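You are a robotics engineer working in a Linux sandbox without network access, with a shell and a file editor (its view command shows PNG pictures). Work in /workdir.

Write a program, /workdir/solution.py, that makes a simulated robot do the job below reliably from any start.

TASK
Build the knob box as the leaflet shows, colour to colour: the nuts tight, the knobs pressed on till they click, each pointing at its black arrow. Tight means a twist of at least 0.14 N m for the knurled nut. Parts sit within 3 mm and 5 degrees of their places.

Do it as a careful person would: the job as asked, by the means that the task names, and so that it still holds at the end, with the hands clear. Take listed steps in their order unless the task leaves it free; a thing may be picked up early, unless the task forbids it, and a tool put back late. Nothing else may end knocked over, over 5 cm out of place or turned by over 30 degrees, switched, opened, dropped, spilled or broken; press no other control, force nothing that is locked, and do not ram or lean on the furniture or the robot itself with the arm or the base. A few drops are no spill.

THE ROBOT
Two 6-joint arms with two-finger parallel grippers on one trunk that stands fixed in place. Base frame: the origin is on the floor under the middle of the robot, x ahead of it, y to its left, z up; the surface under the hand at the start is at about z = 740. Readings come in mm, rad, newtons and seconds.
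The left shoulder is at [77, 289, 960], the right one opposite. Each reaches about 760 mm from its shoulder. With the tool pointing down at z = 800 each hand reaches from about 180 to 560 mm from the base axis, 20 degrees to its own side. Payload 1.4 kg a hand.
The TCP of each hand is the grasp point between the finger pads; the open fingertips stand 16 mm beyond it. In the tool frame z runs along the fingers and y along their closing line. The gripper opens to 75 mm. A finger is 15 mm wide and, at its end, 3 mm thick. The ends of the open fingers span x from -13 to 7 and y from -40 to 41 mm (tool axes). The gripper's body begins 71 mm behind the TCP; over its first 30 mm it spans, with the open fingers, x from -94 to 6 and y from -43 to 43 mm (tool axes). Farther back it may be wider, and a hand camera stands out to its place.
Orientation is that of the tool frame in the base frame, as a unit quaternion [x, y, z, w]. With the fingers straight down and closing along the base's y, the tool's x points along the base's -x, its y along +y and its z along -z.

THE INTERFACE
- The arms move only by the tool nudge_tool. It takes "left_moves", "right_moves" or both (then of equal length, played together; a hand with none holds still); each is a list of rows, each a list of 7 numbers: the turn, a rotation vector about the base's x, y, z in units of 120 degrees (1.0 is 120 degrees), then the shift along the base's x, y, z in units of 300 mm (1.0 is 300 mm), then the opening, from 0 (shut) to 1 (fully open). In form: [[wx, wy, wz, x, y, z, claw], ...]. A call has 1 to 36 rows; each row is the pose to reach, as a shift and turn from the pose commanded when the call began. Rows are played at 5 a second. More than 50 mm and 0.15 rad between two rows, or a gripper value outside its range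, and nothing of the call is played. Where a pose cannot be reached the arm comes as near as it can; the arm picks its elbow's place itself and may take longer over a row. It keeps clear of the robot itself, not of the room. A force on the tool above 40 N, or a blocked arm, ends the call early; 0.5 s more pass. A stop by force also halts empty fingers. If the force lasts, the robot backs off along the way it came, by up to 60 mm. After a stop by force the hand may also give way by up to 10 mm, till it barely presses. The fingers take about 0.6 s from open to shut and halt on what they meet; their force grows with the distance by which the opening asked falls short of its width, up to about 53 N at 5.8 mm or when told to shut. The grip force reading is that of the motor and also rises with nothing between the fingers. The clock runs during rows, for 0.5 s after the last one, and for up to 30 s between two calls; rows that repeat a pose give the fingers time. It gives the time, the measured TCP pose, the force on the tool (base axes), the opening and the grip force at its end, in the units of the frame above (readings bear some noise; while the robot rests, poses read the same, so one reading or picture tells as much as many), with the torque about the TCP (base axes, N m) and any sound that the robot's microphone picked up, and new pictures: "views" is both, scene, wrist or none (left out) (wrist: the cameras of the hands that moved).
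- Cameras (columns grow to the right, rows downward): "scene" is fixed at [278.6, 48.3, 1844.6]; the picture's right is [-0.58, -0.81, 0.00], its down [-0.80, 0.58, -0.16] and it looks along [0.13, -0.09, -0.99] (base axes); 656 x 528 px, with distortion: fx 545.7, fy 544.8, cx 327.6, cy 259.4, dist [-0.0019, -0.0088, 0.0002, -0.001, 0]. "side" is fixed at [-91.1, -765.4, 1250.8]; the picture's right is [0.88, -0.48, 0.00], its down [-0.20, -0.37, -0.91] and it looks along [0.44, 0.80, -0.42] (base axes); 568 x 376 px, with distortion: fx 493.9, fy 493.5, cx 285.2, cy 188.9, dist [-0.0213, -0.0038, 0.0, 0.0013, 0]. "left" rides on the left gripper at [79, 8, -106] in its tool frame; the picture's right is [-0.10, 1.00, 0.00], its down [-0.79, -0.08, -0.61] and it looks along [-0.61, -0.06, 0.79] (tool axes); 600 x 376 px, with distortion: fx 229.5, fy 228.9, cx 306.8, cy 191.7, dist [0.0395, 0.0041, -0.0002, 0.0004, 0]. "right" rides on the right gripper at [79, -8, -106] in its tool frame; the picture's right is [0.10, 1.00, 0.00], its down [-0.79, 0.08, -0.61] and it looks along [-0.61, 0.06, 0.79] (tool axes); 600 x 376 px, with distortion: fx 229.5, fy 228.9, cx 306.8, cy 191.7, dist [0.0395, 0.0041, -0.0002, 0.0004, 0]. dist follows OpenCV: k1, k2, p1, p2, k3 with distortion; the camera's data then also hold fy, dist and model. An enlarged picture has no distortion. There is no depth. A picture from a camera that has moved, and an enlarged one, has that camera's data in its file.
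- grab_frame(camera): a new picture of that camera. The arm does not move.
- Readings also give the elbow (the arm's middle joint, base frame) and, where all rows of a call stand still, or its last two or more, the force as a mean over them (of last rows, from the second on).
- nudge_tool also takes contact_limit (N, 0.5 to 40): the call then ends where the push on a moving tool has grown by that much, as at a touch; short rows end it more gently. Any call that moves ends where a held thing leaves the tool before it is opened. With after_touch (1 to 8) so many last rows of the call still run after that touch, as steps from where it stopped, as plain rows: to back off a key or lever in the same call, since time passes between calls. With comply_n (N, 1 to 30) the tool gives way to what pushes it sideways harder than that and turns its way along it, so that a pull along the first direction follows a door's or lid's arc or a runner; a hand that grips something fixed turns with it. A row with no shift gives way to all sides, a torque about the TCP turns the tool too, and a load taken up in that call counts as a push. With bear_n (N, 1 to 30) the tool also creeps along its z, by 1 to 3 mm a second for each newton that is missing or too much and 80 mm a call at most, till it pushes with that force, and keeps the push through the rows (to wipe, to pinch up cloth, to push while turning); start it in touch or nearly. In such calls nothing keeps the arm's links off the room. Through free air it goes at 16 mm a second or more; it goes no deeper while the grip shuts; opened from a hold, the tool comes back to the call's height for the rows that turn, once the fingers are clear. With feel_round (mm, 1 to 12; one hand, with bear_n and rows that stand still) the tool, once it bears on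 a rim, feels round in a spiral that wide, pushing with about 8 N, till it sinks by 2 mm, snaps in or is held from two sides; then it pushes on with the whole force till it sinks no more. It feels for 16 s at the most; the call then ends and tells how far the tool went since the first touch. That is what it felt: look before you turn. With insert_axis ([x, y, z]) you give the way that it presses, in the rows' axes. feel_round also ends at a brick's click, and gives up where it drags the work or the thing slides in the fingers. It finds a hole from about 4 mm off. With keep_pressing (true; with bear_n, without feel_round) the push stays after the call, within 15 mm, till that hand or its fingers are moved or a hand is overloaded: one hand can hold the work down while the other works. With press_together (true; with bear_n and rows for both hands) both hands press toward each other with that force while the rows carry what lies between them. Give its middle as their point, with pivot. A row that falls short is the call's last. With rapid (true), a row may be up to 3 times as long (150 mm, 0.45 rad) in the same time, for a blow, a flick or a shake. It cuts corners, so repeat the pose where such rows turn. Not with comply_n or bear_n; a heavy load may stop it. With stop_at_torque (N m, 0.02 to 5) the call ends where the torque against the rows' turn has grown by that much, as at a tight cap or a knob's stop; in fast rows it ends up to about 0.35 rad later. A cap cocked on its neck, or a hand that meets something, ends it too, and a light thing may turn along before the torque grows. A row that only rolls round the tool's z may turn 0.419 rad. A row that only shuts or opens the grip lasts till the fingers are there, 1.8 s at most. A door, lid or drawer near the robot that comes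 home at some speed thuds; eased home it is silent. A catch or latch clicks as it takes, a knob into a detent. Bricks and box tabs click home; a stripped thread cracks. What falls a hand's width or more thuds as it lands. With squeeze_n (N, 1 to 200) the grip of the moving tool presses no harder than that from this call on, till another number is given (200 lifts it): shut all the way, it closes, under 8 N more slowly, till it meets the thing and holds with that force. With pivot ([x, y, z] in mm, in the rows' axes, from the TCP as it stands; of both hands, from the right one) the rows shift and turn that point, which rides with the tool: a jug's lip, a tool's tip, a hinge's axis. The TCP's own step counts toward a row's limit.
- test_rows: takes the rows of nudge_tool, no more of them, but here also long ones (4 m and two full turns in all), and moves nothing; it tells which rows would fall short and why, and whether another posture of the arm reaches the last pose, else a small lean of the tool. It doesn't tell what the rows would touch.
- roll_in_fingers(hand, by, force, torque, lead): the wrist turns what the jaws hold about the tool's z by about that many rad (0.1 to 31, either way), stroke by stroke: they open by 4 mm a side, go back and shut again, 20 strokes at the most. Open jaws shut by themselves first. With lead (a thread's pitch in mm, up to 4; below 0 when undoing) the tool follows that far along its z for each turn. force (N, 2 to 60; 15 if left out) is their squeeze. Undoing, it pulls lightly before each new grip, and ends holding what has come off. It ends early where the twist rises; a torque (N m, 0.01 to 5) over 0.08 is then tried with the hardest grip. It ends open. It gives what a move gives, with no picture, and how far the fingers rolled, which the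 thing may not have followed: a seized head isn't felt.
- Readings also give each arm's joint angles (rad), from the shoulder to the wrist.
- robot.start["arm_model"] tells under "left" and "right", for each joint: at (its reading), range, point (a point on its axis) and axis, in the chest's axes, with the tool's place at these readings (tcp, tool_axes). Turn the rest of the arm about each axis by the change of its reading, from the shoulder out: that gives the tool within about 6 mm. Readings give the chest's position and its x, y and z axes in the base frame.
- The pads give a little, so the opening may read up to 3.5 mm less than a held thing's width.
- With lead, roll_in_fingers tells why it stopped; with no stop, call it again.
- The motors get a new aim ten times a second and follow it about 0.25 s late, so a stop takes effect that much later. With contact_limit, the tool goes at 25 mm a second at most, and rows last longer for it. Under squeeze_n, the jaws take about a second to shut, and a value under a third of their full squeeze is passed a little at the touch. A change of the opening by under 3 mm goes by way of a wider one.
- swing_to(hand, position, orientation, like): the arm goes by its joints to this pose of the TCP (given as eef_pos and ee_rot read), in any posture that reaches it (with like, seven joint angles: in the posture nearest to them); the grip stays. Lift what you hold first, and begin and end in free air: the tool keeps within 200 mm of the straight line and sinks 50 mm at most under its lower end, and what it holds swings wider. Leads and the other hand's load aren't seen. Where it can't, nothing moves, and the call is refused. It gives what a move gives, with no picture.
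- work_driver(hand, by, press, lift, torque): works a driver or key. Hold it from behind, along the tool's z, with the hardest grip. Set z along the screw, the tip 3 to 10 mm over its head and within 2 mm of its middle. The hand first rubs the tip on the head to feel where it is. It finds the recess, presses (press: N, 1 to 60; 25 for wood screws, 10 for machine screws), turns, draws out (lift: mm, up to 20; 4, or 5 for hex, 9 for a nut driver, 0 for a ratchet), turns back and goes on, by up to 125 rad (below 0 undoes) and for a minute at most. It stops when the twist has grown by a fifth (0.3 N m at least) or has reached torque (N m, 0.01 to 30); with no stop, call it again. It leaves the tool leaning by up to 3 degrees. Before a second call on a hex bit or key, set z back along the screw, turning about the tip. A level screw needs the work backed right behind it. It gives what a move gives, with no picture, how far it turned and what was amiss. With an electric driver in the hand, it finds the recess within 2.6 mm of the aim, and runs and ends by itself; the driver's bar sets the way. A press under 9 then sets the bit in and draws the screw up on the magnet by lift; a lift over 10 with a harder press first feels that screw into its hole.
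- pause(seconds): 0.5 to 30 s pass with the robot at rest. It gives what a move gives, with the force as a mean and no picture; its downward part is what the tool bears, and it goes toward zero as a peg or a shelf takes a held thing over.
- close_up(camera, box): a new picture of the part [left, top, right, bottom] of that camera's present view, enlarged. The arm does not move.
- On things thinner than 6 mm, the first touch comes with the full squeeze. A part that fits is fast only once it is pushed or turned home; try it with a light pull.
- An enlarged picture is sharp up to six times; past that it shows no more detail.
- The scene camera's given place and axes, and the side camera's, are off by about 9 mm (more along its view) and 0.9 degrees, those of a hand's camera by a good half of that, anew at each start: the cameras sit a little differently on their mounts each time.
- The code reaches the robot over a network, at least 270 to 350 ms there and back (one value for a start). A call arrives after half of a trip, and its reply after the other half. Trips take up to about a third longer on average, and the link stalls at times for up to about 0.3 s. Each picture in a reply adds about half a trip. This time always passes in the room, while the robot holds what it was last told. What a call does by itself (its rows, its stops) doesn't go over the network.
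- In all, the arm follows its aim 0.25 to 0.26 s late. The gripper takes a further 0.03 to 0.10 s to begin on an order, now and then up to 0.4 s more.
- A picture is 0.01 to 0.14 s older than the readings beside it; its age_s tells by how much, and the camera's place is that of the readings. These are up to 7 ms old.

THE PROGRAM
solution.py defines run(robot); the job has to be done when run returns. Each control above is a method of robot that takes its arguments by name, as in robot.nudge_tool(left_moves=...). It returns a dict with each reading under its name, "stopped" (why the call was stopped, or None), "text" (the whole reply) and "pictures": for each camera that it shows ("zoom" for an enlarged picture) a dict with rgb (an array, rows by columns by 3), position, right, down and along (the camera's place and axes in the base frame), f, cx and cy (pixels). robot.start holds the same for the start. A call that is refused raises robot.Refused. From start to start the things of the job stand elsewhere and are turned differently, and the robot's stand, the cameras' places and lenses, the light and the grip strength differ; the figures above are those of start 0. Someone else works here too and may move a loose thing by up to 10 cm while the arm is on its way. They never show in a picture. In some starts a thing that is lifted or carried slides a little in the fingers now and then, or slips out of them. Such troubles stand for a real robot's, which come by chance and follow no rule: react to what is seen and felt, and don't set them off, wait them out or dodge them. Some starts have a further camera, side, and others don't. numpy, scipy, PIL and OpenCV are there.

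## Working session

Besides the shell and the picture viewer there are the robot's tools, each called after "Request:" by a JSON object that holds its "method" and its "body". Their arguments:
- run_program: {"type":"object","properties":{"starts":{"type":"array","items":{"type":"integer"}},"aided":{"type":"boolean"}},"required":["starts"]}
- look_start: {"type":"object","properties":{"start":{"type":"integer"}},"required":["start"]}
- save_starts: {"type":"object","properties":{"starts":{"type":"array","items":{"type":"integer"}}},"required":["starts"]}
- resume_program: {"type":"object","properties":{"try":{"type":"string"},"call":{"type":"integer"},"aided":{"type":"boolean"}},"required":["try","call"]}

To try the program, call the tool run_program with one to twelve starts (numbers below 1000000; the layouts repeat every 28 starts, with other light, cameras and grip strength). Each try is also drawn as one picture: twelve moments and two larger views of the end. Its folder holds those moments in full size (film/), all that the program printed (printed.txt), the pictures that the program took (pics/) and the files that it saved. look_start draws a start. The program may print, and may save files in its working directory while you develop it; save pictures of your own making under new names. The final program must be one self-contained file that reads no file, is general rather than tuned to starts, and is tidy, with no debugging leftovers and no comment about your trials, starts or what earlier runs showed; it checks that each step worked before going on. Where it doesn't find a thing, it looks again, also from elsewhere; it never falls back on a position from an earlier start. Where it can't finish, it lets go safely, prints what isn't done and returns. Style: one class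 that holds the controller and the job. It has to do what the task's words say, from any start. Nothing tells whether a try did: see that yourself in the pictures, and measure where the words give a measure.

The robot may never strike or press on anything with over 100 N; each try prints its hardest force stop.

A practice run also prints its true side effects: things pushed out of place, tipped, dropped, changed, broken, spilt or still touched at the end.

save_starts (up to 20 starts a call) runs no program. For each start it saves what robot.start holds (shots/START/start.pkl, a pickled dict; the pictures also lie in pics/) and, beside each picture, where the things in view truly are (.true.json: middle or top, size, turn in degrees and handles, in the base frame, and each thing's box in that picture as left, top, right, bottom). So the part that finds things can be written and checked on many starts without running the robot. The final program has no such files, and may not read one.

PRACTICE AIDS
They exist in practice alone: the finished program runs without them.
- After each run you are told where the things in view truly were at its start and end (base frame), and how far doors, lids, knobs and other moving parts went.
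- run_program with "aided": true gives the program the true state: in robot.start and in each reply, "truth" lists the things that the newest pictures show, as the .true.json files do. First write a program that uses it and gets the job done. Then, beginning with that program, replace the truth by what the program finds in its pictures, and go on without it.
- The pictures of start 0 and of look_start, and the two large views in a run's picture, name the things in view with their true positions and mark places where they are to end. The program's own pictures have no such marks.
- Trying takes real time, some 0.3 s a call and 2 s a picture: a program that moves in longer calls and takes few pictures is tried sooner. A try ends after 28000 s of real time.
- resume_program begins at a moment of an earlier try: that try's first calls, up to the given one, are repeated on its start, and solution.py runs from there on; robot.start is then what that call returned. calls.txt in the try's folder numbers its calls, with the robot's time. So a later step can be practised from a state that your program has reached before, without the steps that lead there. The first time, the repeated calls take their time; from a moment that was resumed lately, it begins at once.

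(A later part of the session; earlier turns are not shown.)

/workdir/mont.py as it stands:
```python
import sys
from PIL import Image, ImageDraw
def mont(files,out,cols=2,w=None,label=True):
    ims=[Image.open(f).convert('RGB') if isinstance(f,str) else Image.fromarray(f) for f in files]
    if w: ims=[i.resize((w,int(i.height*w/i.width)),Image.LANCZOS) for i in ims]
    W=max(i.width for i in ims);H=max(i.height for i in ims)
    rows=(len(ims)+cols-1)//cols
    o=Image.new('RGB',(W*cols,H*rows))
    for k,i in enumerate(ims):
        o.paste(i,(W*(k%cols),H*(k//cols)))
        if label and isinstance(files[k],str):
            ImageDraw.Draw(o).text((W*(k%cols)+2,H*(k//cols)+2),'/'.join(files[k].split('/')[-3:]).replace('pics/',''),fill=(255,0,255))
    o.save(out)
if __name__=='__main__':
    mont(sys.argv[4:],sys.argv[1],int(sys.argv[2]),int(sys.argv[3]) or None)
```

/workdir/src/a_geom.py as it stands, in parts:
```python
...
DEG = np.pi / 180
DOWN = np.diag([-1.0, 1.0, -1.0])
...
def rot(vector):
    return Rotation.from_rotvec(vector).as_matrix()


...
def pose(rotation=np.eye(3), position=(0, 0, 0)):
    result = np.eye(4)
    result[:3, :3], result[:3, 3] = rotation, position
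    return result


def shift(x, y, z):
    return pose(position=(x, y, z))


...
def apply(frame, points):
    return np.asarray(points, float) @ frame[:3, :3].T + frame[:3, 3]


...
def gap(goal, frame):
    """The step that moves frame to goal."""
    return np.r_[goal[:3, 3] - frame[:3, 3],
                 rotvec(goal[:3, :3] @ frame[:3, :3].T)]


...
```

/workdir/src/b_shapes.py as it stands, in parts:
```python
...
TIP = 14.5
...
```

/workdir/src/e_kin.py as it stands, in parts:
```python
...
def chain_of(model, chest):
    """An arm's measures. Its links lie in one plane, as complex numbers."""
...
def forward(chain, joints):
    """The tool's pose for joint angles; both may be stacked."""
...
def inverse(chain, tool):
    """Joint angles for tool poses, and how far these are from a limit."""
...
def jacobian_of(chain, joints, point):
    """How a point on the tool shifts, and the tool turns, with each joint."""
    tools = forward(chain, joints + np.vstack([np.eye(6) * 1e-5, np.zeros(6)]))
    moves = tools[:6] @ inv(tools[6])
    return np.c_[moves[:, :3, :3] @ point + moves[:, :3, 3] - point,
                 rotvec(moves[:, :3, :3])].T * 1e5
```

View /workdir/tmp/a.png

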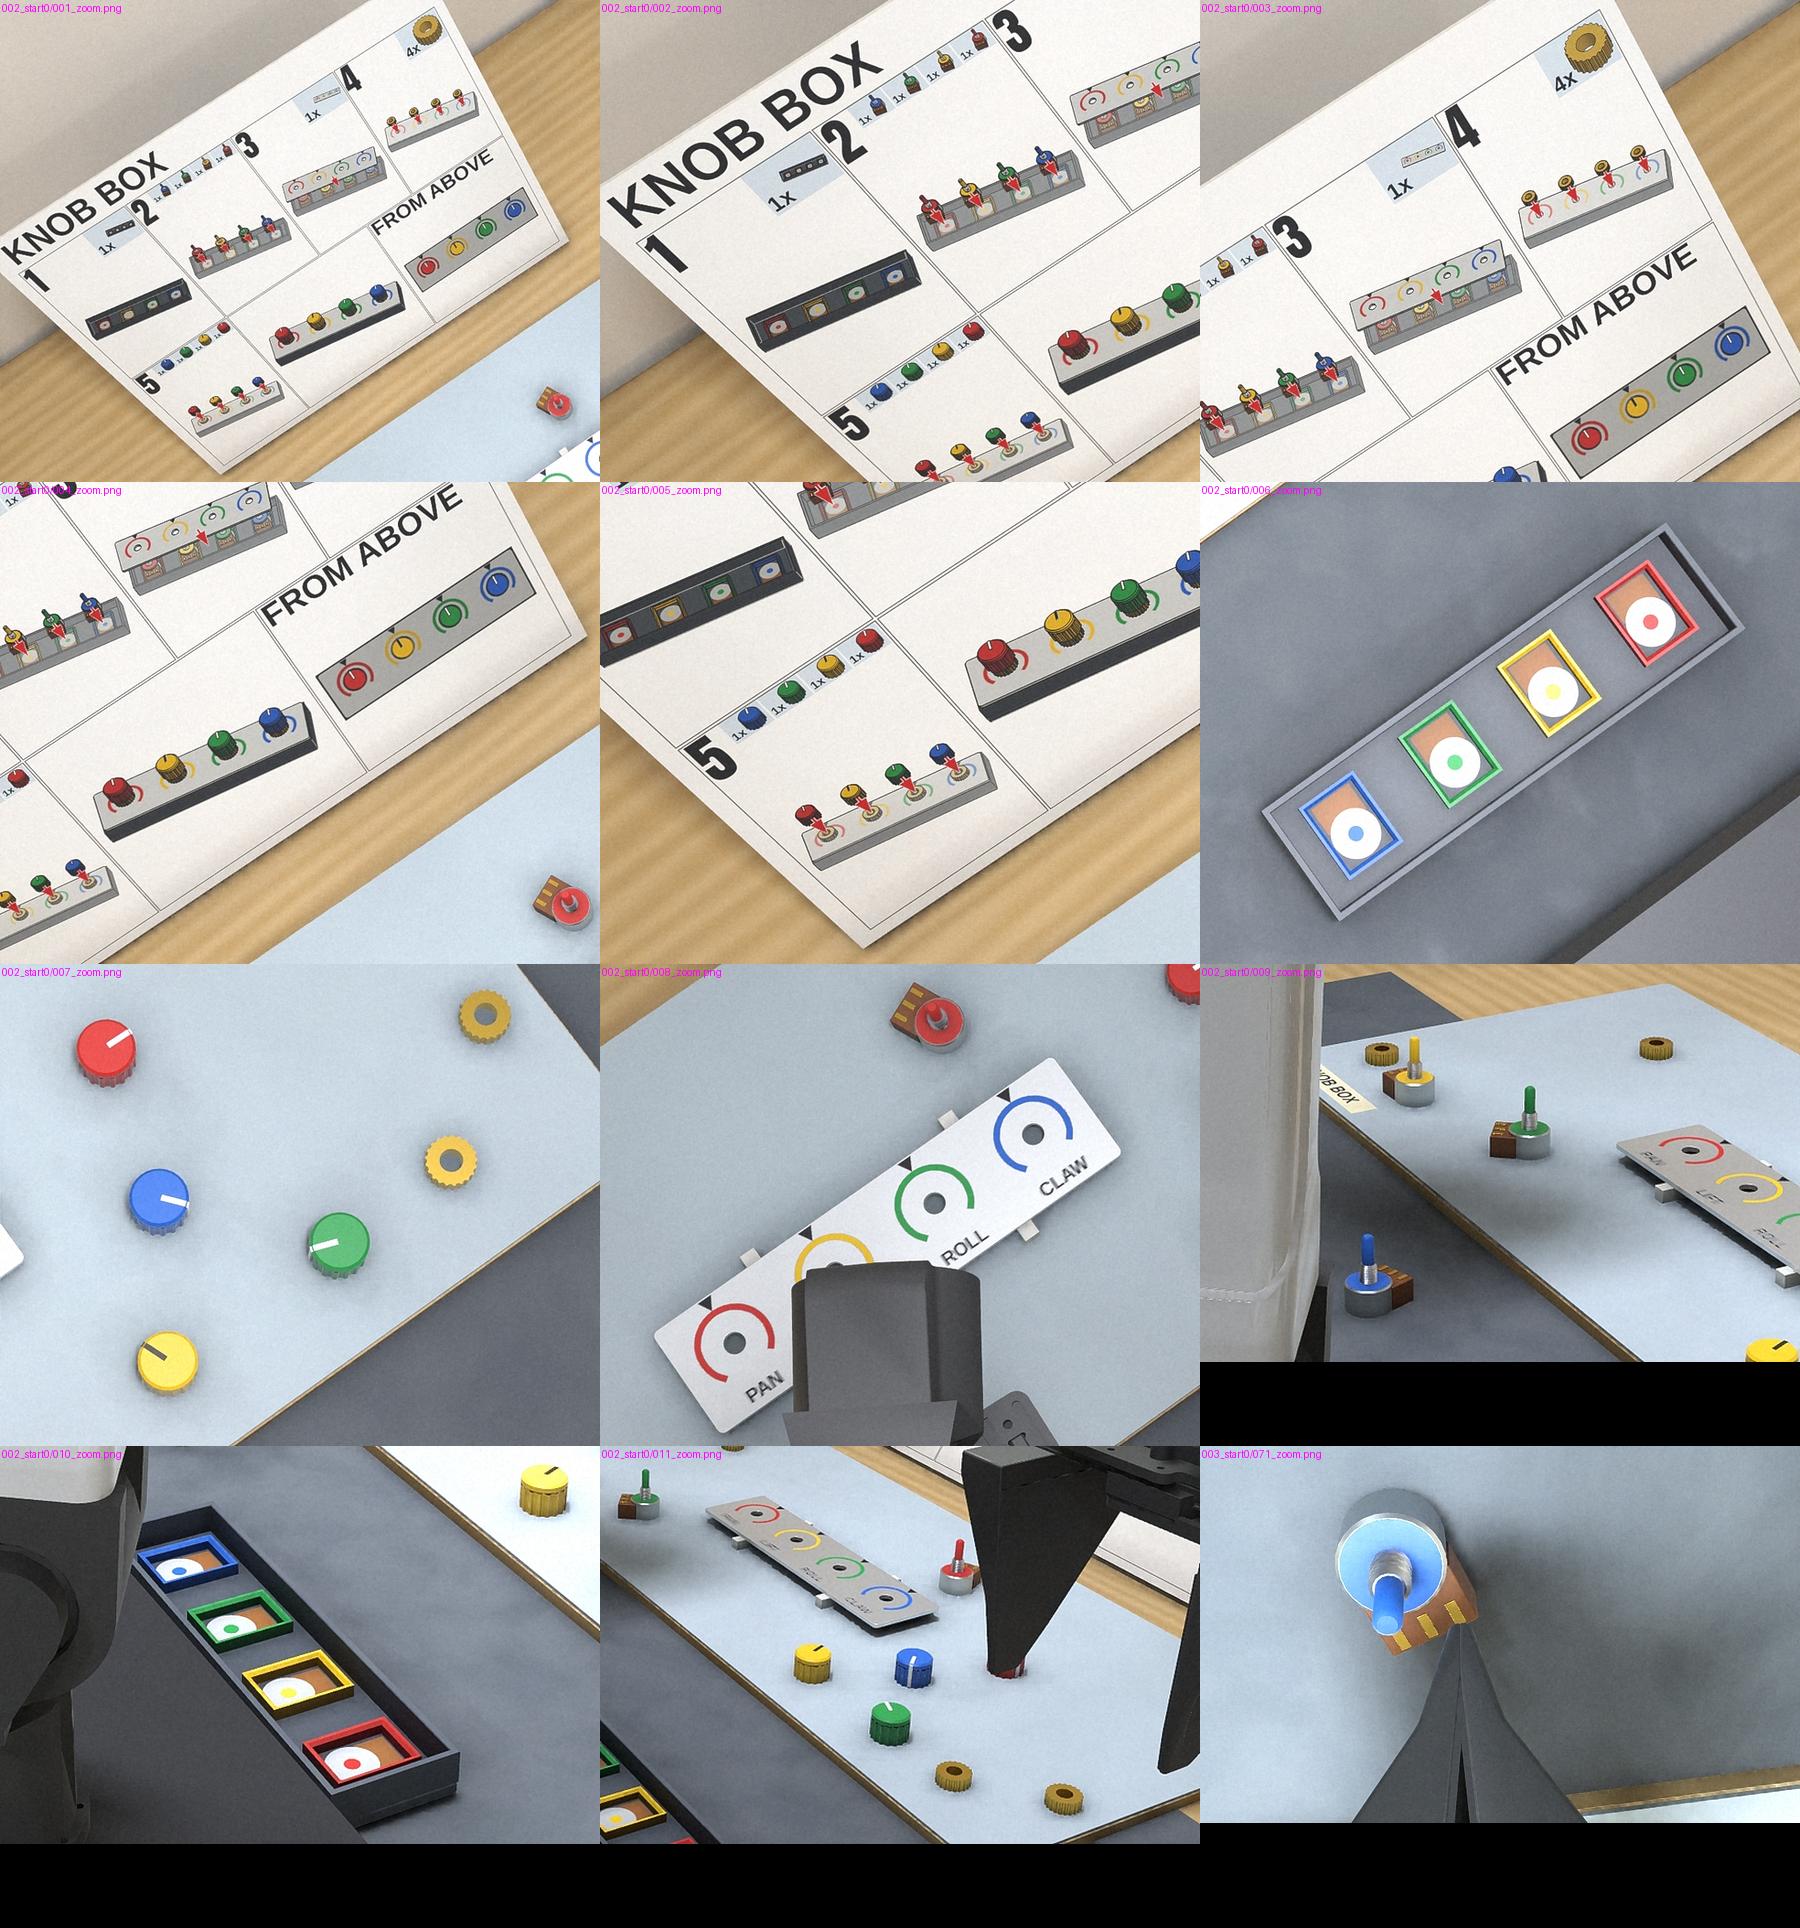

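```bash
cd /workdir && cat > tmp/t6.py <<'E'
import pickle,numpy as np
np.set_printoptions(precision=5,suppress=True,linewidth=170)
D=pickle.load(open('runs/006_start3/data.pkl','rb'))
st=D['start']
print({k:v for k,v in st.items() if k not in('pictures','arm_model','truth','text')})
p=st['pictures']['left'];print({k:v for k,v in p.items() if k!='rgb'})
z=D['f'][0][3];print({k:v for k,v in z.items() if k!='rgb'},z['rgb'].shape)
z=D['s'][0][1];print({k:v for k,v in z.items() if k!='rgb'},z['rgb'].shape)
p=st['pictures']['side'];print({k:v for k,v in p.items() if k!='rgb'})
print(st['arm_model']['left'])
D=pickle.load(open('runs/004_start3/data.pkl','rb'))
print(D.keys(),len(D['z']),[type(x) for x in D['z'][0]],[type(x) for x in D['w'][0]])
for s in range(20):
    st=pickle.load(open(f'shots/{s}/start.pkl','rb'));p=st['pictures']['scene']
    print(s,np.round(p['position']),np.round(p['along'],2),round(p['f']),p['rgb'].shape,round(st['pictures']['left']['f']),st['pictures']['left']['rgb'].shape,np.round(st['left_eef_pos']),np.round(st['right_eef_pos']),np.round(st['chest position']))
E
python3 tmp/t6.py; cat tmp/t3.py; head -c 1500 runs/006_start3/calls.txt
```

```text
{'stopped': None, 't': 0.0, 'left_eef_pos': [273.5, 449.1, 965.9], 'left_ee_rot': [-0.001, 1.0, 0.004, -0.005], 'left_ft_force': [0.1, -0.8, -0.4], 'left_ft_torque': [-0.03, -0.03, -0.01], 'left_width': 75.0, 'left_grip_force': 0.0, 'left_joint angles': [-0.518, 0.101, 0.0, 1.777, 1.269, 1.583, -0.517], 'left_elbow': [100.9, 323.1, 1223.2], 'right_eef_pos': [303.9, -137.0, 968.7], 'right_ee_rot': [-0.001, 1.0, 0.004, 0.001], 'right_ft_force': [-0.2, -0.6, -0.1], 'right_ft_torque': [-0.03, -0.02, 0.03], 'right_width': 75.0, 'right_grip_force': 0.0, 'right_joint angles': [0.513, 0.218, 0.0, 1.625, 1.292, 1.564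, 0.51], 'right_elbow': [127.0, -261.9, 1218.0], 'chest position': [-0.1, -0.0, 960.1], 'chest axes': [[1.0, -0.0004, 0.0], [0.0004, 1.0, 0.0], [0.0, 0.0, 1.0]]}
{'position': array([ 195.3,  456. , 1073.7]), 'right': array([0.0956, 0.9954, 0.0066]), 'down': array([ 0.7935, -0.0802,  0.6033]), 'along': array([ 0.601 , -0.0524, -0.7975]), 'f': 229.5, 'cx': 306.8, 'cy': 191.7, 'fy': 228.9, 'dist': array([ 0.0395,  0.0041, -0.0002,  0.0004,  0.    ]), 'model': 'radial', 'age_s': 0.027}
{'position': array([321.2, 208. , 954.5]), 'right': array([0.0978, 0.9952, 0.009 ]), 'down': array([ 0.7957, -0.0836,  0.5999]), 'along': array([ 0.5977, -0.0516, -0.8   ]), 'f': 691.4, 'cx': 305.2, 'cy': 185.8, 'age_s': 0.042} (377, 600, 3)
{'position': array([ 223.6, -786.9, 1189.8]), 'right': array([ 0.9609, -0.277 ,  0.    ]), 'down': array([-0.1248, -0.433 , -0.8927]), 'along': array([ 0.2473,  0.8578, -0.4506]), 'f': 2801.1, 'cx': 264.4, 'cy': 67.9, 'age_s': 0.057} (377, 568, 3)
{'position': array([ 223.6, -786.9, 1189.8]), 'right': array([ 0.9609, -0.277 ,  0.    ]), 'down': array([-0.1248, -0.433 , -0.8927]), 'along': array([ 0.2473,  0.8578, -0.4506]), 'f': 468.6, 'cx': 285.2, 'cy': 188.9, 'fy': 468.3, 'dist': array([-0.0213, -0.0038,  0.    ,  0.0013,  0.    ]), 'model': 'radial', 'age_s': 0.056}
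{'at': [-0.51801, 0.10193, 0.0, 1.77587, 1.26851, 1.58389, -0.51627], 'range': [[-2.58309, 3.01942], [-1.53589, 2.05949], [0.0, 0.0], [0.03491, 3.05433], [-1.53589, 1.53589], [0.03491, 3.10669], [-2.05949, 2.05949]], 'point': [[60.0, 300.0, -40.9], [77.4, 309.9, 0.0], [77.4, 309.9, 0.0], [100.7, 323.2, 262.6], [319.4, 447.8, 245.8], [353.4, 467.2, 171.6], [318.7, 448.0, 136.5]], 'axis': [[0.0, 0.0, -1.0], [-0.4952, 0.8688, 0.0], [0.0, 0.0, 0.0], [-0.4952, 0.8688, 0.0], [-0.4952, 0.8688, 0.0], [0.8688, 0.4952, -0.0048], [0.0106, -0.009, 0.9999]], 'slides': [False, False, False, False, False, False, False], 'tcp': [273.3, 449.1, 6.0], 'tool_axes': [[-0.9999, -0.0017, 0.0106], [-0.0016, 1.0, 0.009], [-0.0106, 0.009, -0.9999]]}
dict_keys(['scene', 'truth', 'start', 'z', 'w']) 14 [<class 'dict'>, <class 'dict'>] [<class 'dict'>, <class 'str'>, <class 'numpy.ndarray'>, <class 'numpy.ndarray'>, <class 'dict'>, <class 'dict'>]
0 [ 279.   48. 1845.] [ 0.13 -0.09 -0.99] 546 (528, 656, 3) 230 (376, 600, 3) [315. 112. 970.] [ 263. -460. 1002.] [  0.   0. 960.]
1 [ 656.  350. 1711.] [-0.25 -0.25 -0.94] 495 (528, 656, 3) 230 (376, 600, 3) [ 291.  162. 1026.] [320. -99. 970.] [  0.   0. 960.]
2 [ 227.   49. 2184.] [ 0.19  0.08 -0.98] 719 (528, 656, 3) 230 (376, 600, 3) [325. 222. 968.] [ 293. -418.  966.] [ -0.  -0. 960.]
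3 [ 281.  326. 1755.] [ 0.12 -0.35 -0.93] 609 (528, 656, 3) 230 (376, 600, 3) [274. 449. 966.] [ 304. -137.  969.] [ -0.  -0. 960.]
4 [ 314.  263. 1798.] [ 0.12 -0.09 -0.99] 578 (528, 656, 3) 230 (376, 600, 3) [ 299.  260. 1001.] [ 302. -392.  963.] [  0.  -0. 960.]
5 [ 720. -651. 1513.] [-0.28  0.62 -0.73] 540 (528, 656, 3) 230 (376, 600, 3) [315. 108. 970.] [ 347. -190.  969.] [  0.   0. 960.]
6 [ 772.  -12. 1710.] [-0.36  0.05 -0.93] 535 (528, 656, 3) 230 (376, 600, 3) [316. 103. 970.] [ 293. -158. 1014.] [ -0.   0. 960.]
7 [ 408.  125. 1784.] [-0.   -0.04 -1.  ] 635 (528, 656, 3) 230 (376, 600, 3) [327. 218. 969.] [321. -94. 970.] [ -0.  -0. 960.]
8 [ 382.  -42. 1849.] [ 0.11  0.02 -0.99] 546 (528, 656, 3) 230 (376, 600, 3) [ 257.   88. 1011.] [ 245. -483.  967.] [  0.   0. 960.]
9 [ 152. -329. 2096.] [ 0.19  0.29 -0.94] 719 (528, 656, 3) 230 (376, 600, 3) [ 257.  466. 1001.] [ 316. -106.  970.] [ -0.  -0. 960.]
10 [  -7.  -40. 1788.] [ 0.47  0.03 -0.88] 719 (528, 656, 3) 230 (376, 600, 3) [318.  90. 970.] [ 237. -490. 1000.] [ -0.   0. 960.]
11 [ 223. -267. 1804.] [ 0.23  0.28 -0.93] 642 (528, 656, 3) 230 (376, 600, 3) [266. 458. 967.] [ 260. -467.  968.] [ -0.   0. 960.]
12 [ 718.  255. 2069.] [-0.24 -0.12 -0.96] 676 (528, 656, 3) 230 (376, 600, 3) [299. 151. 968.] [ 317. -106.  968.] [ -0.   0. 960.]
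13 [ 287. -304. 1758.] [ 0.18  0.33 -0.92] 614 (528, 656, 3) 230 (376, 600, 3) [306. 131. 969.] [ 269. -453.  967.] [ -0.   0. 960.]
14 [  15.  147. 2165.] [ 0.29 -0.07 -0.95] 719 (528, 656, 3) 230 (376, 600, 3) [ 313.  239. 1007.] [ 303. -394.  966.] [  0.  -0. 960.]
15 [ 808. -125. 2094.] [-0.28  0.17 -0.95] 719 (528, 656, 3) 230 (376, 600, 3) [ 299.  152. 1030.] [ 318. -100.  969.] [  0.  -0. 960.]
16 [ 146.  124. 2162.] [ 0.2  -0.12 -0.97] 719 (528, 656, 3) 230 (376, 600, 3) [348. 184. 970.] [ 278. -442.  967.] [ -0.  -0. 960.]
17 [ 249. -157. 1804.] [ 0.18  0.26 -0.95] 621 (528, 656, 3) 230 (376, 600, 3) [ 293.  160. 1031.] [ 271. -456.  967.] [  0.   0. 960.]
18 [ 224.  288. 1742.] [ 0.24 -0.28 -0.93] 603 (528, 656, 3) 230 (376, 600, 3) [ 320.  233. 1012.] [ 291. -417.  965.] [  0.   0. 960.]
19 [ 592. -124. 2165.] [-0.06  0.17 -0.98] 719 (528, 656, 3) 230 (376, 600, 3) [ 318.  234. 1013.] [ 292. -413.  967.] [  0.  -0. 960.]
for f in('src/a_geom.py','dev/shapes0.py','src/c_fit.py','src/d_find.py','dev/dbg.py'): exec(open(f).read())
B={'panel':panel_shape,'pot':pot_shape,'nut':nut_shape,'knob':knob_shape}
obs={k:[] for k in B}
for s in(2,3,11,8,13,5):
    D=pickle.load(open(f'runs/004_start{s}/data.pkl','rb'))
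    for t,h,T,q,p,z in D['w']:
        k=kind_of(t)
        if k=='case': continue
        form=B[k](colour=t['name'].split()[0]) if k in('pot','knob') else B[k]()
        v=view_of(z,cam_of(z));r=find(v,form,truth_poses(t),30)
        print(s,k,t['tilt'],round(r.score,2),round(r.match,2),round(tilt_of(r.pose)/DEG),end=' | ')
        if r.match>.5: obs[k].append([v,r.pose])
print()
N={'panel':'W r0 r1 rh ay0 ay1 aw yc L','pot':'h hc rd rb rs zs rt bx by bz px pw py0 py1 zs0','knob':'rt zc rf pw p0 rbot R','nut':'rh R rf'}
ims=[]
for k in B:
    form=tune(B[k],obs[k],N[k].split(),12)
    if k!='panel':
        obs[k].sort(key=lambda o:-o[0].f/norm(o[0].camera[:3,3]-o[1][:3,3]))
        ims+=[draw(o[0],[(form,o[1])],S=3,crop=500) for o in obs[k][:3]]
mont(ims,'tmp/a.png',3)
1 1.7 s nudge_tool
2 4.0 s nudge_tool
3 4.3 s grab_frame
4 9.2 s nudge_tool
5 12.2 s nudge_tool
6 12.6 s close_up
7 19.5 s nudge_tool
8 19.8 s close_up
9 26.7 s nudge_tool
10 27.1 s close_up
11 30.9 s nudge_tool
12 31.3 s close_up
13 38.5 s nudge_tool
14 38.9 s close_up
15 44.5 s nudge_tool
16 44.9 s close_up
17 50.1 s nudge_tool
18 50.5 s close_up
19 57.3 s nudge_tool
20 57.6 s close_up
21 61.5 s nudge_tool
22 61.9 s close_up
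23 65.7 s nudge_tool
24 66.1 s close_up
25 70.9 s nudge_tool
26 71.3 s close_up
27 78.7 s nudge_tool
28 79.1 s close_up
29 83.1 s nudge_tool
30 83.5 s close_up
31 87.8 s nudge_tool
32 88.1 s close_up
33 95.4 s nudge_tool
34 95.8 s close_up
35 99.6 s nudge_tool
36 100.0 s close_up
37 106.8 s nudge_tool
38 107.2 s close_up
39 112.6 s nudge_tool
40 113.0 s close_up
41 118.4 s nudge_tool
42 118.8 s close_up
43 125.6 s nudge_tool
44 126.0 s close_up
45 132.8 s nudge_tool
46 133.2 s close_up
47 141.1 s nudge_tool
48 141.4 s close_up
49 146.2 s nudge_tool
50 147.5 s nudge_tool
51 148.8 s nudge_tool
52 150.0 s nudge_tool
53 151.3 s nudge_tool
54 152.5 s nudge_tool
55 153.8 s nudge_tool
56 155.0 s nudge_tool
57 156.3 s nudge_tool
58 157.6 s nudge_tool
59 158.8 s nudge_tool
60 160.1 s nudge_tool
61 161.4 s nudge_tool
62 162.6 s nudge_tool
63 163.9 s nudge_tool
64 165.2 s nudge_tool
65 166.6 s nudge_tool
66 167.0 s close_up
67 168.8 s nudge_tool
68 169.2 s close_up
69 171.0 s nudge_tool
70 171.4 s close_up
71 173.3 s nudge_tool
72 173.6 s close_up
73 175.7 s nudge
```

```bash
cd /workdir && cat > dev/e3.py <<'E'

import pickle
def run(robot):
    np.set_printoptions(precision=1,suppress=True,linewidth=170)
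    st=robot.start;h='left';L=open('log.txt','w');D=[]
    ch=chain_of(st['arm_model'][h],np.array(st['chest position']))
    def rd(r): return pose(Rotation.from_quat(r[h+'_ee_rot']).as_matrix(),r[h+'_eef_pos'])
    S=Record(aim=None)
    def show(tag,r,text=False):
        T=rd(r);d=inverse(ch,S.aim)[0]-inverse(ch,T)[0]
        D.append((tag,S.aim,T,r[h+'_ft_force'],r[h+'_ft_torque'],r.get(h+'_mean force')))
        print(tag,r['t'],T[:3,3],'gap',gap(S.aim,T)[:3],'lag',d*1000,'F',r[h+'_ft_force'],r[h+'_ft_torque'],r[h+'_width'],r['stopped'],file=L,flush=True)
        if text: print('    ',r['text'][:420].replace('\n',' | '),file=L,flush=True)
    def sw(T):
        r=robot.swing_to(hand=h,position=T[:3,3].tolist(),orientation=Rotation.from_matrix(T[:3,:3]).as_quat().tolist());S.aim=T;show('swing',r,True);return r
    def play(Ts,tag,claw=1.,**k):
        rows=[[*(gap(T,S.aim)[3:]/(120*DEG)).tolist(),*(gap(T,S.aim)[:3]/300).tolist(),claw] for T in Ts]
        r=robot.nudge_tool(**{h+'_moves':rows},**k);S.aim=Ts[-1];show(tag,r,bool(r['stopped']));return r
    P=pose(DOWN,(260,330,900))
    sw(P);play([P]*2,'still')
    q=inverse(ch,P)[0]
    e=lambda n:(1-np.cos(np.pi*np.arange(1,n+1)/n))[:,None]/2
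    def cyc(tag):
        for s in(1,-1,1,-1):
            a=inverse(ch,S.aim)[0];b=q+s*.06*np.array([1,1,-1,1,1,1])
            play(list(forward(ch,a+(b-a)*e(5))),tag+str(s))
    cyc('c')
    r=play([S.aim],'still');r=sw(rd(r));play([S.aim]*2,'still');r=sw(shift(0,0,1)@rd(r))
    cyc('d')
    for n in (3,8):
      for s in(1,-1):
        a=inverse(ch,S.aim)[0];b=q+s*.06*np.array([1,1,-1,1,1,1])
        play(list(forward(ch,a+(b-a)*e(n))),f'n{n} {s}');play([S.aim],'still')
    a=inverse(ch,S.aim)[0];G=pose(DOWN,(260,330,790));b=inverse(ch,G)[0]
    play(list(forward(ch,a+(b-a)*e(8))),'down',0.)
    r=play([shift(0,0,-5*i)@G for i in range(1,16)],'touch',0.,contact_limit=8)
    r=play([S.aim]*3,'still',0.)
    r=sw(rd(r));T=rd(r);q=inverse(ch,T)[0];Jm=jacobian_of(ch,q,apply(T,(0,0,TIP)))
    K=np.array([80,80,80,10,10,10])*1e3
    for F in(0,4,8,12,16,20,24,28,20,10,0):
        a=inverse(ch,S.aim)[0];b=q-Jm[2]*F/K
        r=play(list(forward(ch,a+(b-a)*e(3)))+[forward(ch,b)]*2,f'F{F}',0.)
        if r['stopped']: break
    pickle.dump((ch,D),open('data.pkl','wb'))
E
cat src/a_geom.py src/b_shapes.py src/e_kin.py dev/e3.py > solution.py
```

```text
(no output)
```

Request:
{"method": "run_program", "body": {"starts": [3,0], "aided": true}}

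```text
start 3: the program ran to its end; ended at 62 s after 37 calls; force stops 0; side effects: none; picture: runs/007_start3/film.png
truly, at the start (base frame, mm): knob box case middle [342.0, -25.0, 752.0], turned -90.0 degrees; red potentiometer middle [642.0, 73.0, 769.0], turned -60.0 degrees; yellow potentiometer middle [593.0, 223.0, 769.0], turned -163.0 degrees; green potentiometer middle [391.0, 209.0, 765.0], turned 110.0 degrees; blue potentiometer middle [602.0, 280.0, 769.0], turned 44.0 degrees; front panel middle [543.0, -35.0, 758.0], turned -90.0 degrees; knurled nut middle [450.0, 208.0, 753.0], turned 33.0 degrees; red knob middle [524.0, -288.0, 758.0], turned -121.0 degrees; knurled nut middle [526.0, 294.0, 753.0], turned 37.0 degrees; yellow knob middle [313.0, -181.0, 749.0], turned -134.0 degrees; knurled nut middle [466.0, -325.0, 753.0], turned 87.0 degrees; green knob middle [394.0, -214.0, 753.0], turned 95.0 degrees; knurled nut middle [519.0, -352.0, 753.0], turned 59.0 degrees; blue knob middle [503.0, -197.0, 758.0], turned -110.0 degrees; knob project board middle [555.0, -35.0, 748.0], turned -90.0 degrees
truly, at the end (base frame, mm): knob box case middle [342.0, -25.0, 752.0], turned -90.0 degrees; red potentiometer middle [642.0, 73.0, 769.0], turned -60.0 degrees; yellow potentiometer middle [593.0, 223.0, 769.0], turned -163.0 degrees; green potentiometer middle [391.0, 209.0, 765.0], turned 110.0 degrees; blue potentiometer middle [602.0, 280.0, 769.0], turned 44.0 degrees; front panel middle [543.0, -35.0, 758.0], turned -90.0 degrees; knurled nut middle [450.0, 208.0, 753.0], turned 33.0 degrees; red knob middle [524.0, -288.0, 758.0], turned -121.0 degrees; knurled nut middle [526.0, 294.0, 753.0], turned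 37.0 degrees; yellow knob middle [313.0, -181.0, 749.0], turned -134.0 degrees; knurled nut middle [466.0, -325.0, 753.0], turned 87.0 degrees; green knob middle [394.0, -214.0, 753.0], turned 95.0 degrees; knurled nut middle [519.0, -352.0, 753.0], turned 59.0 degrees; blue knob middle [503.0, -197.0, 758.0], turned -110.0 degrees; knob project board middle [555.0, -35.0, 748.0], turned -90.0 degrees

start 0: the program ran to its end; ended at 63 s after 37 calls; force stops 0; side effects: none; picture: runs/007_start0/film.png
truly, at the start (base frame, mm): knob box case middle [257.0, -121.0, 752.0], turned 89.0 degrees; red potentiometer middle [619.0, -12.0, 769.0], turned 114.0 degrees; yellow potentiometer middle [454.0, 312.0, 769.0], turned -178.0 degrees; green potentiometer middle [474.0, 213.0, 769.0], turned -127.0 degrees; blue potentiometer middle [326.0, 101.0, 760.0], turned 108.0 degrees; front panel middle [543.0, 65.0, 758.0], turned -90.0 degrees; knurled nut middle [465.0, 375.0, 753.0], turned -90.0 degrees; red knob middle [565.0, -124.0, 758.0], turned 179.0 degrees; knurled nut middle [623.0, 304.0, 753.0], turned -105.0 degrees; yellow knob middle [446.0, -69.0, 758.0], turned -70.0 degrees; knurled nut middle [447.0, -211.0, 753.0], turned -90.0 degrees; green knob middle [445.0, -153.0, 758.0], turned -20.0 degrees; knurled nut middle [488.0, -259.0, 753.0], turned -144.0 degrees; blue knob middle [502.0, -105.0, 758.0], turned 129.0 degrees; knob project board middle [555.0, 65.0, 748.0], turned -90.0 degrees; blue wiping cloth middle [525.0, -438.0, 754.0], its own corners [[651.0, -549.0, 741.0], [653.0, -358.0, 741.0], [401.0, -347.0, 741.0], [395.0, -506.0, 741.0]], 45% lying open
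truly, at the end (base frame, mm): knob box case middle [257.0, -121.0, 752.0], turned 89.0 degrees; red potentiometer middle [619.0, -12.0, 769.0], turned 114.0 degrees; yellow potentiometer middle [454.0, 312.0, 769.0], turned -178.0 degrees; green potentiometer middle [474.0, 213.0, 769.0], turned -127.0 degrees; blue potentiometer middle [326.0, 101.0, 760.0], turned 108.0 degrees; front panel middle [543.0, 65.0, 758.0], turned -90.0 degrees; knurled nut middle [465.0, 375.0, 753.0], turned -90.0 degrees; red knob middle [565.0, -124.0, 758.0], turned 179.0 degrees; knurled nut middle [623.0, 304.0, 753.0], turned -105.0 degrees; yellow knob middle [446.0, -69.0, 758.0], turned -70.0 degrees; knurled nut middle [447.0, -211.0, 753.0], turned -90.0 degrees; green knob middle [445.0, -153.0, 758.0], turned -20.0 degrees; knurled nut middle [488.0, -259.0, 753.0], turned -144.0 degrees; blue knob middle [502.0, -105.0, 758.0], turned 129.0 degrees; blue wiping cloth middle [525.0, -438.0, 754.0], its own corners [[651.0, -549.0, 741.0], [653.0, -358.0, 741.0], [401.0, -347.0, 741.0], [395.0, -506.0, 741.0]], 45% lying open; knob project board middle [555.0, 65.0, 748.0], turned -90.0 degrees
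```

```bash
cd /workdir && cut -c1-330 runs/007_start3/log.txt; cat > tmp/t7.py <<'E'
for f in('src/a_geom.py','src/e_kin.py','dev/dbg.py'): exec(open(f).read())
for s in (3,0):
    ch,D=pickle.load(open(f'runs/007_start{s}/data.pkl','rb'))
    d=[];t=[]
    for tag,aim,T,F,M,_ in D:
        if tag[0] not in 'cdnF': continue
        q=inverse(ch,T)[0];d.append(inverse(ch,aim)[0]-q);t.append(-jacobian_of(ch,q,T[:3,3]).T@np.r_[F,np.array(M)*1000]/1000)
    d=np.array(d);t=np.array(t)
    for j in range(6):
        c=np.polyfit(d[:,j],t[:,j],1);print(s,j,c,np.std(t[:,j]-np.polyval(c,d[:,j])).round(3))
E
python3 tmp/t7.py
```

```text
swing 1.2 [262.8 331.6 900.9] gap [-2.8 -1.6 -0.9] lag [  6.3 -14.4  16.8  -6.6   1.5   4.3] F [2.0, 0.0, 0.1] [0.0, 0.08, -0.02] 75.0 None
     t: 1.2 | left_eef_pos: [262.8, 331.6, 900.9] | left_ee_rot: [-0.001, 1.0, -0.001, -0.002] | left_ft_force: [2.0, 0.0, 0.1] | left_ft_torque: [0.0, 0.08, -0.02] | left_width: 75.0 | left_grip_force: 0.0 | left_joint angles: [-0.127, -0.031, 0.0, 2.178, 0.998, 1.569, -0.127] | left_elbow: [71.0, 301.0, 1224.0] | right_eef_pos
still 2.5 [260.  330.9 899.7] gap [ 0.  -0.9  0.3] lag [ 5.6 -9.1  5.9 -5.2  2.9  5.6] F [0.9, 0.5, -0.1] [-0.01, 0.02, -0.04] 75.0 None
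c1 4.3 [261.  324.6 901.8] gap [1.3 0.7 2. ] lag [  5.1  11.2 -16.9  14.8  12.4   7.9] F [-1.8, 1.0, -1.3] [0.01, -0.04, 0.0] 75.0 None
c-1 6.2 [258.  335.9 895.9] gap [ 0.3 -1.4  0.6] lag [  0.4 -11.1   6.2  -5.7  -8.2  -0.9] F [2.5, -0.1, 0.0] [0.02, 0.07, 0.01] 75.0 None
c1 8.1 [260.3 326.1 903.4] gap [ 2.  -0.8  0.4] lag [ 10.7  15.6 -14.6   8.4  10.2   9.4] F [-1.8, 0.0, 0.6] [-0.03, -0.04, -0.04] 75.0 None
c-1 9.9 [258.9 334.  896.1] gap [-0.6  0.5  0.4] lag [ -9.  -10.6   6.9  -4.  -10.3 -12.3] F [3.3, 0.3, 1.2] [0.02, 0.03, 0.03] 75.0 None
still 11.0 [258.8 334.  896.1] gap [-0.5  0.5  0.4] lag [ -9.2 -12.1   8.   -5.5 -10.7 -12.4] F [2.4, -0.6, 1.2] [0.03, 0.03, 0.03] 75.0 None
swing 12.0 [258.5 333.9 895.9] gap [0.3 0.1 0.2] lag [-1.6  1.3 -2.   1.1 -2.1 -1.6] F [-0.3, -0.2, 0.2] [-0.03, 0.02, -0.02] 75.0 None
     t: 12.0 | left_eef_pos: [258.5, 333.9, 895.9] | left_ee_rot: [-0.001, 0.999, -0.019, 0.029] | left_ft_force: [-0.3, -0.2, 0.2] | left_ft_torque: [-0.03, 0.02, -0.02] | left_width: 75.0 | left_grip_force: 0.1 | left_joint angles: [-0.171, -0.093, 0.0, 2.246, 0.939, 1.524, -0.168] | left_elbow: [56.0, 298.9, 1223.0] | right_e
still 13.3 [258.6 333.9 895.9] gap [0.2 0.1 0.2] lag [-1.7  0.9 -1.6  1.1 -2.1 -1.6] F [-0.3, -0.2, 0.2] [0.03, -0.01, 0.01] 75.0 None
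swing 14.3 [258.4 333.9 896. ] gap [0.1 0.  0.9] lag [-0.2 -2.8 -1.5  2.4 -0.3 -0.1] F [0.7, -0.8, -0.1] [-0.01, 0.01, 0.0] 75.0 None
     t: 14.3 | left_eef_pos: [258.4, 333.9, 896.0] | left_ee_rot: [-0.001, 0.999, -0.019, 0.028] | left_ft_force: [0.7, -0.8, -0.1] | left_ft_torque: [-0.01, 0.01, 0.0] | left_width: 75.0 | left_grip_force: 0.1 | left_joint angles: [-0.171, -0.093, 0.0, 2.246, 0.941, 1.524, -0.168] | left_elbow: [55.1, 298.9, 1222.9] | right_eef
d1 16.2 [261.1 325.3 903.2] gap [1.2 0.  0.6] lag [ 5.4  6.8 -8.2  4.7  8.   5.9] F [-1.9, 0.2, -1.4] [-0.07, -0.03, 0.06] 75.0 None
d-1 18.1 [258.6 335.1 896.6] gap [-0.3 -0.6 -0.1] lag [-0.8 -8.3  7.1 -5.6 -5.6 -6.3] F [1.3, 0.3, 0.4] [0.03, 0.01, 0.04] 75.0 None
d1 19.9 [261.5 324.3 903.1] gap [0.8 1.  0.7] lag [ 0.5  5.4 -7.2  5.   6.3 -1. ] F [-3.0, 0.4, -0.3] [-0.03, -0.02, -0.01] 75.0 None
d-1 21.8 [258.4 333.9 897.5] gap [-0.1  0.6 -1. ] lag [ -9.3  -8.6  10.7 -11.8 -10.7 -12.5] F [1.9, -0.2, 0.6] [0.02, 0.01, 0.03] 75.0 None
n3 1 23.2 [261.9 325.2 903.5] gap [0.4 0.1 0.3] lag [ 4.8  4.2 -4.3  3.4  8.   5.3] F [-2.0, 0.6, -0.1] [0.02, -0.06, -0.04] 75.0 None
still 24.3 [262.  325.1 903.5] gap [0.3 0.2 0.3] lag [ 4.4  3.8 -3.9  3.4  8.1  4.9] F [-1.9, 0.4, -0.8] [0.0, 0.0, -0.02] 75.0 None
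n3 -1 25.7 [258.8 333.  896.4] gap [-0.5  1.5  0.1] lag [-13.4  -9.    6.8  -5.3 -10.5 -14.7] F [3.1, -0.1, 0.0] [0.05, 0.05, 0.05] 75.0 None
still 26.8 [258.7 333.4 896.6] gap [-0.4  1.1 -0.1] lag [-11.4  -6.7   5.8  -4.7 -10.  -12.8] F [2.0, -0.1, 0.7] [0.0, 0.01, 0.01] 75.0 None
n8 1 29.2 [262.8 324.4 902.8] gap [-0.5  0.9  1. ] lag [ 1.1  0.1 -3.1  6.2  8.2  3.6] F [-2.9, -0.2, -0.5] [-0.04, -0.03, -0.05] 75.0 None
still 30.3 [262.9 324.4 902.8] gap [-0.6  0.9  1. ] lag [ 2.7 -0.4 -2.5  6.  10.2  3.3] F [-1.8, 1.4, -0.3] [-0.04, -0.02, -0.03] 75.0 None
n8 -1 32.7 [258.8 334.  897. ] gap [-0.5  0.5 -0.5] lag [-6.1 -9.6  9.8 -8.6 -6.2 -9.5] F [1.9, -0.5, 1.3] [0.05, 0.03, 0.03] 75.0 None
still 33.8 [258.7 334.  896.9] gap [-0.4  0.5 -0.4] lag [-6.1 -9.4  9.1 -8.2 -6.2 -9.4] F [0.7, -0.2, 1.2] [0.03, 0.03, 0.03] 75.0 None
down 36.2 [262.3 330.1 792.4] gap [-2.3 -0.1 -2.4] lag [ 5.3 14.6 -1.3  1.5 10.   9.2] F [-0.2, 0.5, 1.3] [-0.03, 0.05, -0.06] 0.0 None
touch 39.2 [261.2 329.6 755. ] gap [ -1.2   0.4 -40. ] lag [   1.6  175.2    7.1 -173.2    7.2    7.6] F [-0.9, -0.2, 0.9] [-0.01, -0.05, -0.05] 0.0 stopped in row 10 (left hand): the force on the tool changed by as much as was asked; the commanded pose now lies on the row's line, as far along as the tool got
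     t: 39.2 | left_eef_pos: [261.2, 329.6, 755.0] | left_ee_rot: [0.003, 1.0, -0.003, 0.005] | left_ft_force: [-0.9, -0.2, 0.9] | left_ft_torque: [-0.01, -0.05, -0.05] | left_width: 0.0 | left_grip_force: 39.5 | left_joint angles: [-0.126, 0.346, 0.0, 2.47, 0.318, 1.562, -0.129] | left_elbow: [167.9, 313.9, 1208.0] | left hand 
still 40.7 [261.4 329.6 755. ] gap [ -1.4   0.4 -40. ] lag [   1.5  174.7    8.  -173.6    7.2    7.5] F [-1.3, -0.7, 0.7] [-0.02, -0.01, 0.02] 0.0 None
swing 41.8 [261.7 329.7 755.1] gap [-0.3 -0.1 -0.1] lag [ 1.8  1.  -0.3  1.   2.3  1.8] F [0.2, 0.9, 0.0] [-0.01, 0.01, -0.01] 0.0 None
     t: 41.8 | left_eef_pos: [261.7, 329.7, 755.1] | left_ee_rot: [0.003, 1.0, -0.004, 0.006] | left_ft_force: [0.2, 0.9, 0.0] | left_ft_torque: [-0.01, 0.01, -0.01] | left_width: 0.0 | left_grip_force: 39.5 | left_joint angles: [-0.126, 0.344, 0.0, 2.47, 0.318, 1.562, -0.131] | left_elbow: [168.1, 314.1, 1209.2] | right_eef_pos
F0 43.6 [261.6 329.7 755.1] gap [ 0.1 -0.  -0. ] lag [-0.9  0.4 -0.6  0.5 -2.  -2.9] F [-0.7, 0.2, 0.0] [-0.01, 0.02, 0.02] 0.0 None
F4 45.5 [262.2 329.9 754.8] gap [-0.6 -0.5 -2.5] lag [ -0.3   8.4   4.6 -13.1  -3.4  -2.4] F [-1.0, -0.4, 1.4] [-0.02, 0.01, 0.0] 0.0 None
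F8 47.3 [262.5 329.7 754.3] gap [-1.  -0.6 -4.8] lag [ -1.6  14.9  10.1 -27.5  -5.   -1.9] F [-0.6, 0.5, 4.9] [-0.04, -0.02, -0.01] 0.0 None
F12 49.2 [262.2 330.3 754.1] gap [-0.8 -1.4 -7.4] lag [  2.9  25.2  12.1 -40.5  -4.4   0.4] F [-0.5, -0.3, 9.6] [0.01, -0.04, 0.02] 0.0 None
F16 51.1 [262.2 330.2 754. ] gap [ -1.   -1.6 -10. ] lag [  2.3  32.5  18.7 -58.8  -6.3  -0.3] F [-0.9, 0.8, 10.1] [0.0, -0.03, 0.0] 0.0 None
F20 52.9 [262.2 330.2 754. ] gap [ -1.2  -1.9 -12.7] lag [  2.3  41.7  23.4 -75.1  -7.9  -0.4] F [-0.4, 0.4, 11.0] [0.02, -0.03, 0.02] 0.0 None
F24 54.4 [262.2 330.2 754. ] gap [ -1.5  -2.2 -15.4] lag [  2.3  50.9  28.2 -91.5  -9.5  -0.6] F [-0.5, -0.3, 11.6] [0.0, -0.04, 0.01] 0.0 None
F28 55.9 [262.2 330.2 754. ] gap [ -1.8  -2.5 -18.1] lag [   2.3   60.1   32.9 -107.8  -11.2   -0.7] F [-1.1, 1.0, 11.1] [0.02, -0.01, 0.02] 0.0 None
F20 57.7 [262.  330.6 754.6] gap [ -1.   -2.3 -13.3] lag [  4.3  44.4  23.2 -77.7  -7.9  -0.4] F [-2.2, -0.7, 3.8] [0.04, -0.04, 0.0] 0.0 None
F10 59.6 [259.8 329.8 755.8] gap [ 1.6 -0.8 -7.7] lag [  2.4  24.2  12.6 -51.   -3.1   0.1] F [0.0, -0.8, -1.4] [0.04, -0.01, -0.01] 0.0 None
F0 61.4 [260.3 330.2 762.1] gap [ 1.4 -0.5 -7. ] lag [  1.9  16.8  17.3 -52.   -2.3  -2.1] F [-0.1, -0.5, -0.8] [-0.02, -0.02, -0.04] 0.0 None
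3 0 [7.94 0.02] 0.111
3 1 [26.8   0.07] 0.568
3 2 [32.94 -0.12] 0.558
3 3 [ 4.7  -0.05] 0.41
3 4 [-1.54 -0.03] 0.095
3 5 [3.85 0.  ] 0.028
0 0 [10.61 -0.01] 0.087
0 1 [38.78  0.16] 0.578
0 2 [53.81 -0.  ] 0.293
0 3 [ 2.22 -0.03] 0.381
0 4 [-2.52 -0.01] 0.083
0 5 [3.9 0. ] 0.033
```

```bash
cd /workdir && cut -c1-200 runs/007_start0/log.txt | tail -16; python3 - <<'E'
s=open('dev/e3.py').read()
a=s.index("    P=pose(DOWN")
s=s[:a].replace("if text: print('    ',r['text'][:420].replace('\\n',' | '),file=L,flush=True)","notes=[l for l in r['text'].split('\\n') if not l.startswith(('left_','right_','t:','chest'))]\n        if notes: print('    ',notes,file=L,flush=True)")+'''
    P=pose(rot(-Z*.6)@DOWN,(300,130,850))
    sw(P)
    e=lambda n:(1-np.cos(np.pi*np.arange(1,n+1)/n))/2
    def line(d,n,tag,claw=0.,still=0,**k):
        A=S.aim;return play([shift(*(np.array(d)*u))@A for u in [*e(n)]+[1]*still],tag,claw,**k)
    for ax,nm in zip((X,Y,Z),'xyz'):
        for d,n in((20,4),(-20,4),(20,2),(-20,8)):
            line(ax*d,n,f'{nm}{d} n{n}')
        line(0*ax,4,'still')
        for i in range(7): line(ax,1,f'{nm}+1')
    line((0,0,-80),6,'down')
    for i in range(7): r=line((0,0,-6),3,'press',still=2)
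    for i in range(3): r=line((0,0,6),3,'lift',still=2)
    r=sw(shift(0,0,10)@rd(r))
    r=line((0,0,0),15,'bear10',bear_n=10)
    r=line((0,0,0),3,'still')
    r=line((0,0,0),15,'bear25',bear_n=25)
    r=line((0,0,0),3,'still')
    r=line((0,0,-20),6,'press20',still=3)
    r=line((0,0,0),3,'still')
    r=line((0,0,40),6,'lift')
    pickle.dump((ch,D),open('data.pkl','wb'))
'''
open('dev/e4.py','w').write(s)
E
cat src/a_geom.py src/b_shapes.py src/e_kin.py dev/e4.py > solution.py
```

```text
touch 39.7 [261.4 329.3 756. ] gap [ -1.4   0.7 -41. ] lag [  -0.4  172.9   16.4 -188.     6.2    5.6] F [-1.0, 0.6, 0.6] [-0.03, 0.0, -0.02] 0.0 stopped in row 10 (left hand): the force on the tool c
     t: 39.7 | left_eef_pos: [261.4, 329.3, 756.0] | left_ee_rot: [0.003, 1.0, -0.003, 0.001] | left_ft_force: [-1.0, 0.6, 0.6] | left_ft_torque: [-0.03, 0.0, -0.02] | left_width: 0.0 | left_grip_forc
still 41.2 [261.5 329.4 756. ] gap [ -1.5   0.6 -41. ] lag [  -0.   172.6   16.9 -188.2    6.2    6. ] F [0.4, 1.2, 1.0] [0.0, -0.03, -0.01] 0.0 None
swing 42.2 [261.4 329.4 756.1] gap [ 0.1  0.  -0.1] lag [ 0.   0.7 -0.4 -0.3  0.   0. ] F [0.0, -0.7, -0.5] [0.0, 0.02, 0.01] 0.0 None
     t: 42.2 | left_eef_pos: [261.4, 329.4, 756.1] | left_ee_rot: [0.003, 1.0, -0.003, 0.001] | left_ft_force: [0.0, -0.7, -0.5] | left_ft_torque: [0.0, 0.02, 0.01] | left_width: 0.0 | left_grip_force
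F0 44.1 [261.4 329.4 756.1] gap [0. 0. 0.] lag [ 0.  0.  0. -0.  0.  0.] F [-0.2, -0.2, 0.3] [0.01, -0.01, -0.02] 0.0 None
F4 46.0 [262.3 329.2 755.7] gap [-0.7 -0.1 -2.5] lag [  0.4   8.3   4.4 -12.5   0.7   0.3] F [0.5, 0.8, 2.4] [-0.02, 0.04, 0.0] 0.0 None
F8 47.8 [262.5 329.2 755.3] gap [-0.7 -0.4 -4.9] lag [ -1.   15.5   9.4 -27.9  -3.1  -1.2] F [0.0, 0.0, 7.2] [-0.03, -0.02, -0.02] 0.0 None
F12 49.7 [262.7 329.5 755.1] gap [-0.8 -0.9 -7.5] lag [  0.1  23.3  14.9 -44.7  -4.9  -0.2] F [0.7, -0.7, 8.4] [-0.04, -0.02, -0.01] 0.0 None
F16 51.5 [262.6 329.3 754.8] gap [ -0.6  -1.  -10. ] lag [ -0.7  31.6  18.9 -60.4  -6.7  -1.1] F [0.0, -0.1, 12.7] [0.01, -0.07, 0.03] 0.0 None
F20 53.4 [262.7 329.3 754.8] gap [ -0.6  -1.3 -12.8] lag [ -0.7  40.5  24.  -77.9  -8.5  -1.2] F [0.8, -0.1, 12.5] [-0.01, -0.04, -0.01] 0.0 None
F24 55.2 [262.7 329.3 754.8] gap [ -0.6  -1.6 -15.5] lag [ -0.7  49.6  28.6 -95.2 -10.3  -1.4] F [0.3, 0.1, 12.7] [0.03, -0.05, 0.02] 0.0 None
F28 57.1 [262.6 329.3 754.8] gap [ -0.5  -1.9 -18.2] lag [  -0.7   59.1   32.9 -112.4  -12.1   -1.4] F [0.3, 0.4, 12.7] [-0.04, -0.11, 0.0] 0.0 None
F20 59.0 [262.7 329.8 755.3] gap [ -0.6  -1.8 -13.3] lag [  1.7  42.3  24.6 -80.4  -8.5  -0.9] F [-0.3, -0.2, 8.3] [0.06, -0.04, -0.01] 0.0 None
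F10 60.9 [262.1 329.5 756. ] gap [-0.3 -0.8 -7. ] lag [  0.4  23.8  10.7 -39.3  -4.    0.1] F [1.5, -0.2, 1.1] [-0.01, -0.01, -0.02] 0.0 None
F0 62.7 [257.1 329.3 760.7] gap [ 4.3  0.1 -4.6] lag [  0.   13.4   4.7 -37.9  -2.5   0.1] F [-0.2, 0.1, -0.7] [-0.01, -0.04, 0.03] 0.0 None
```

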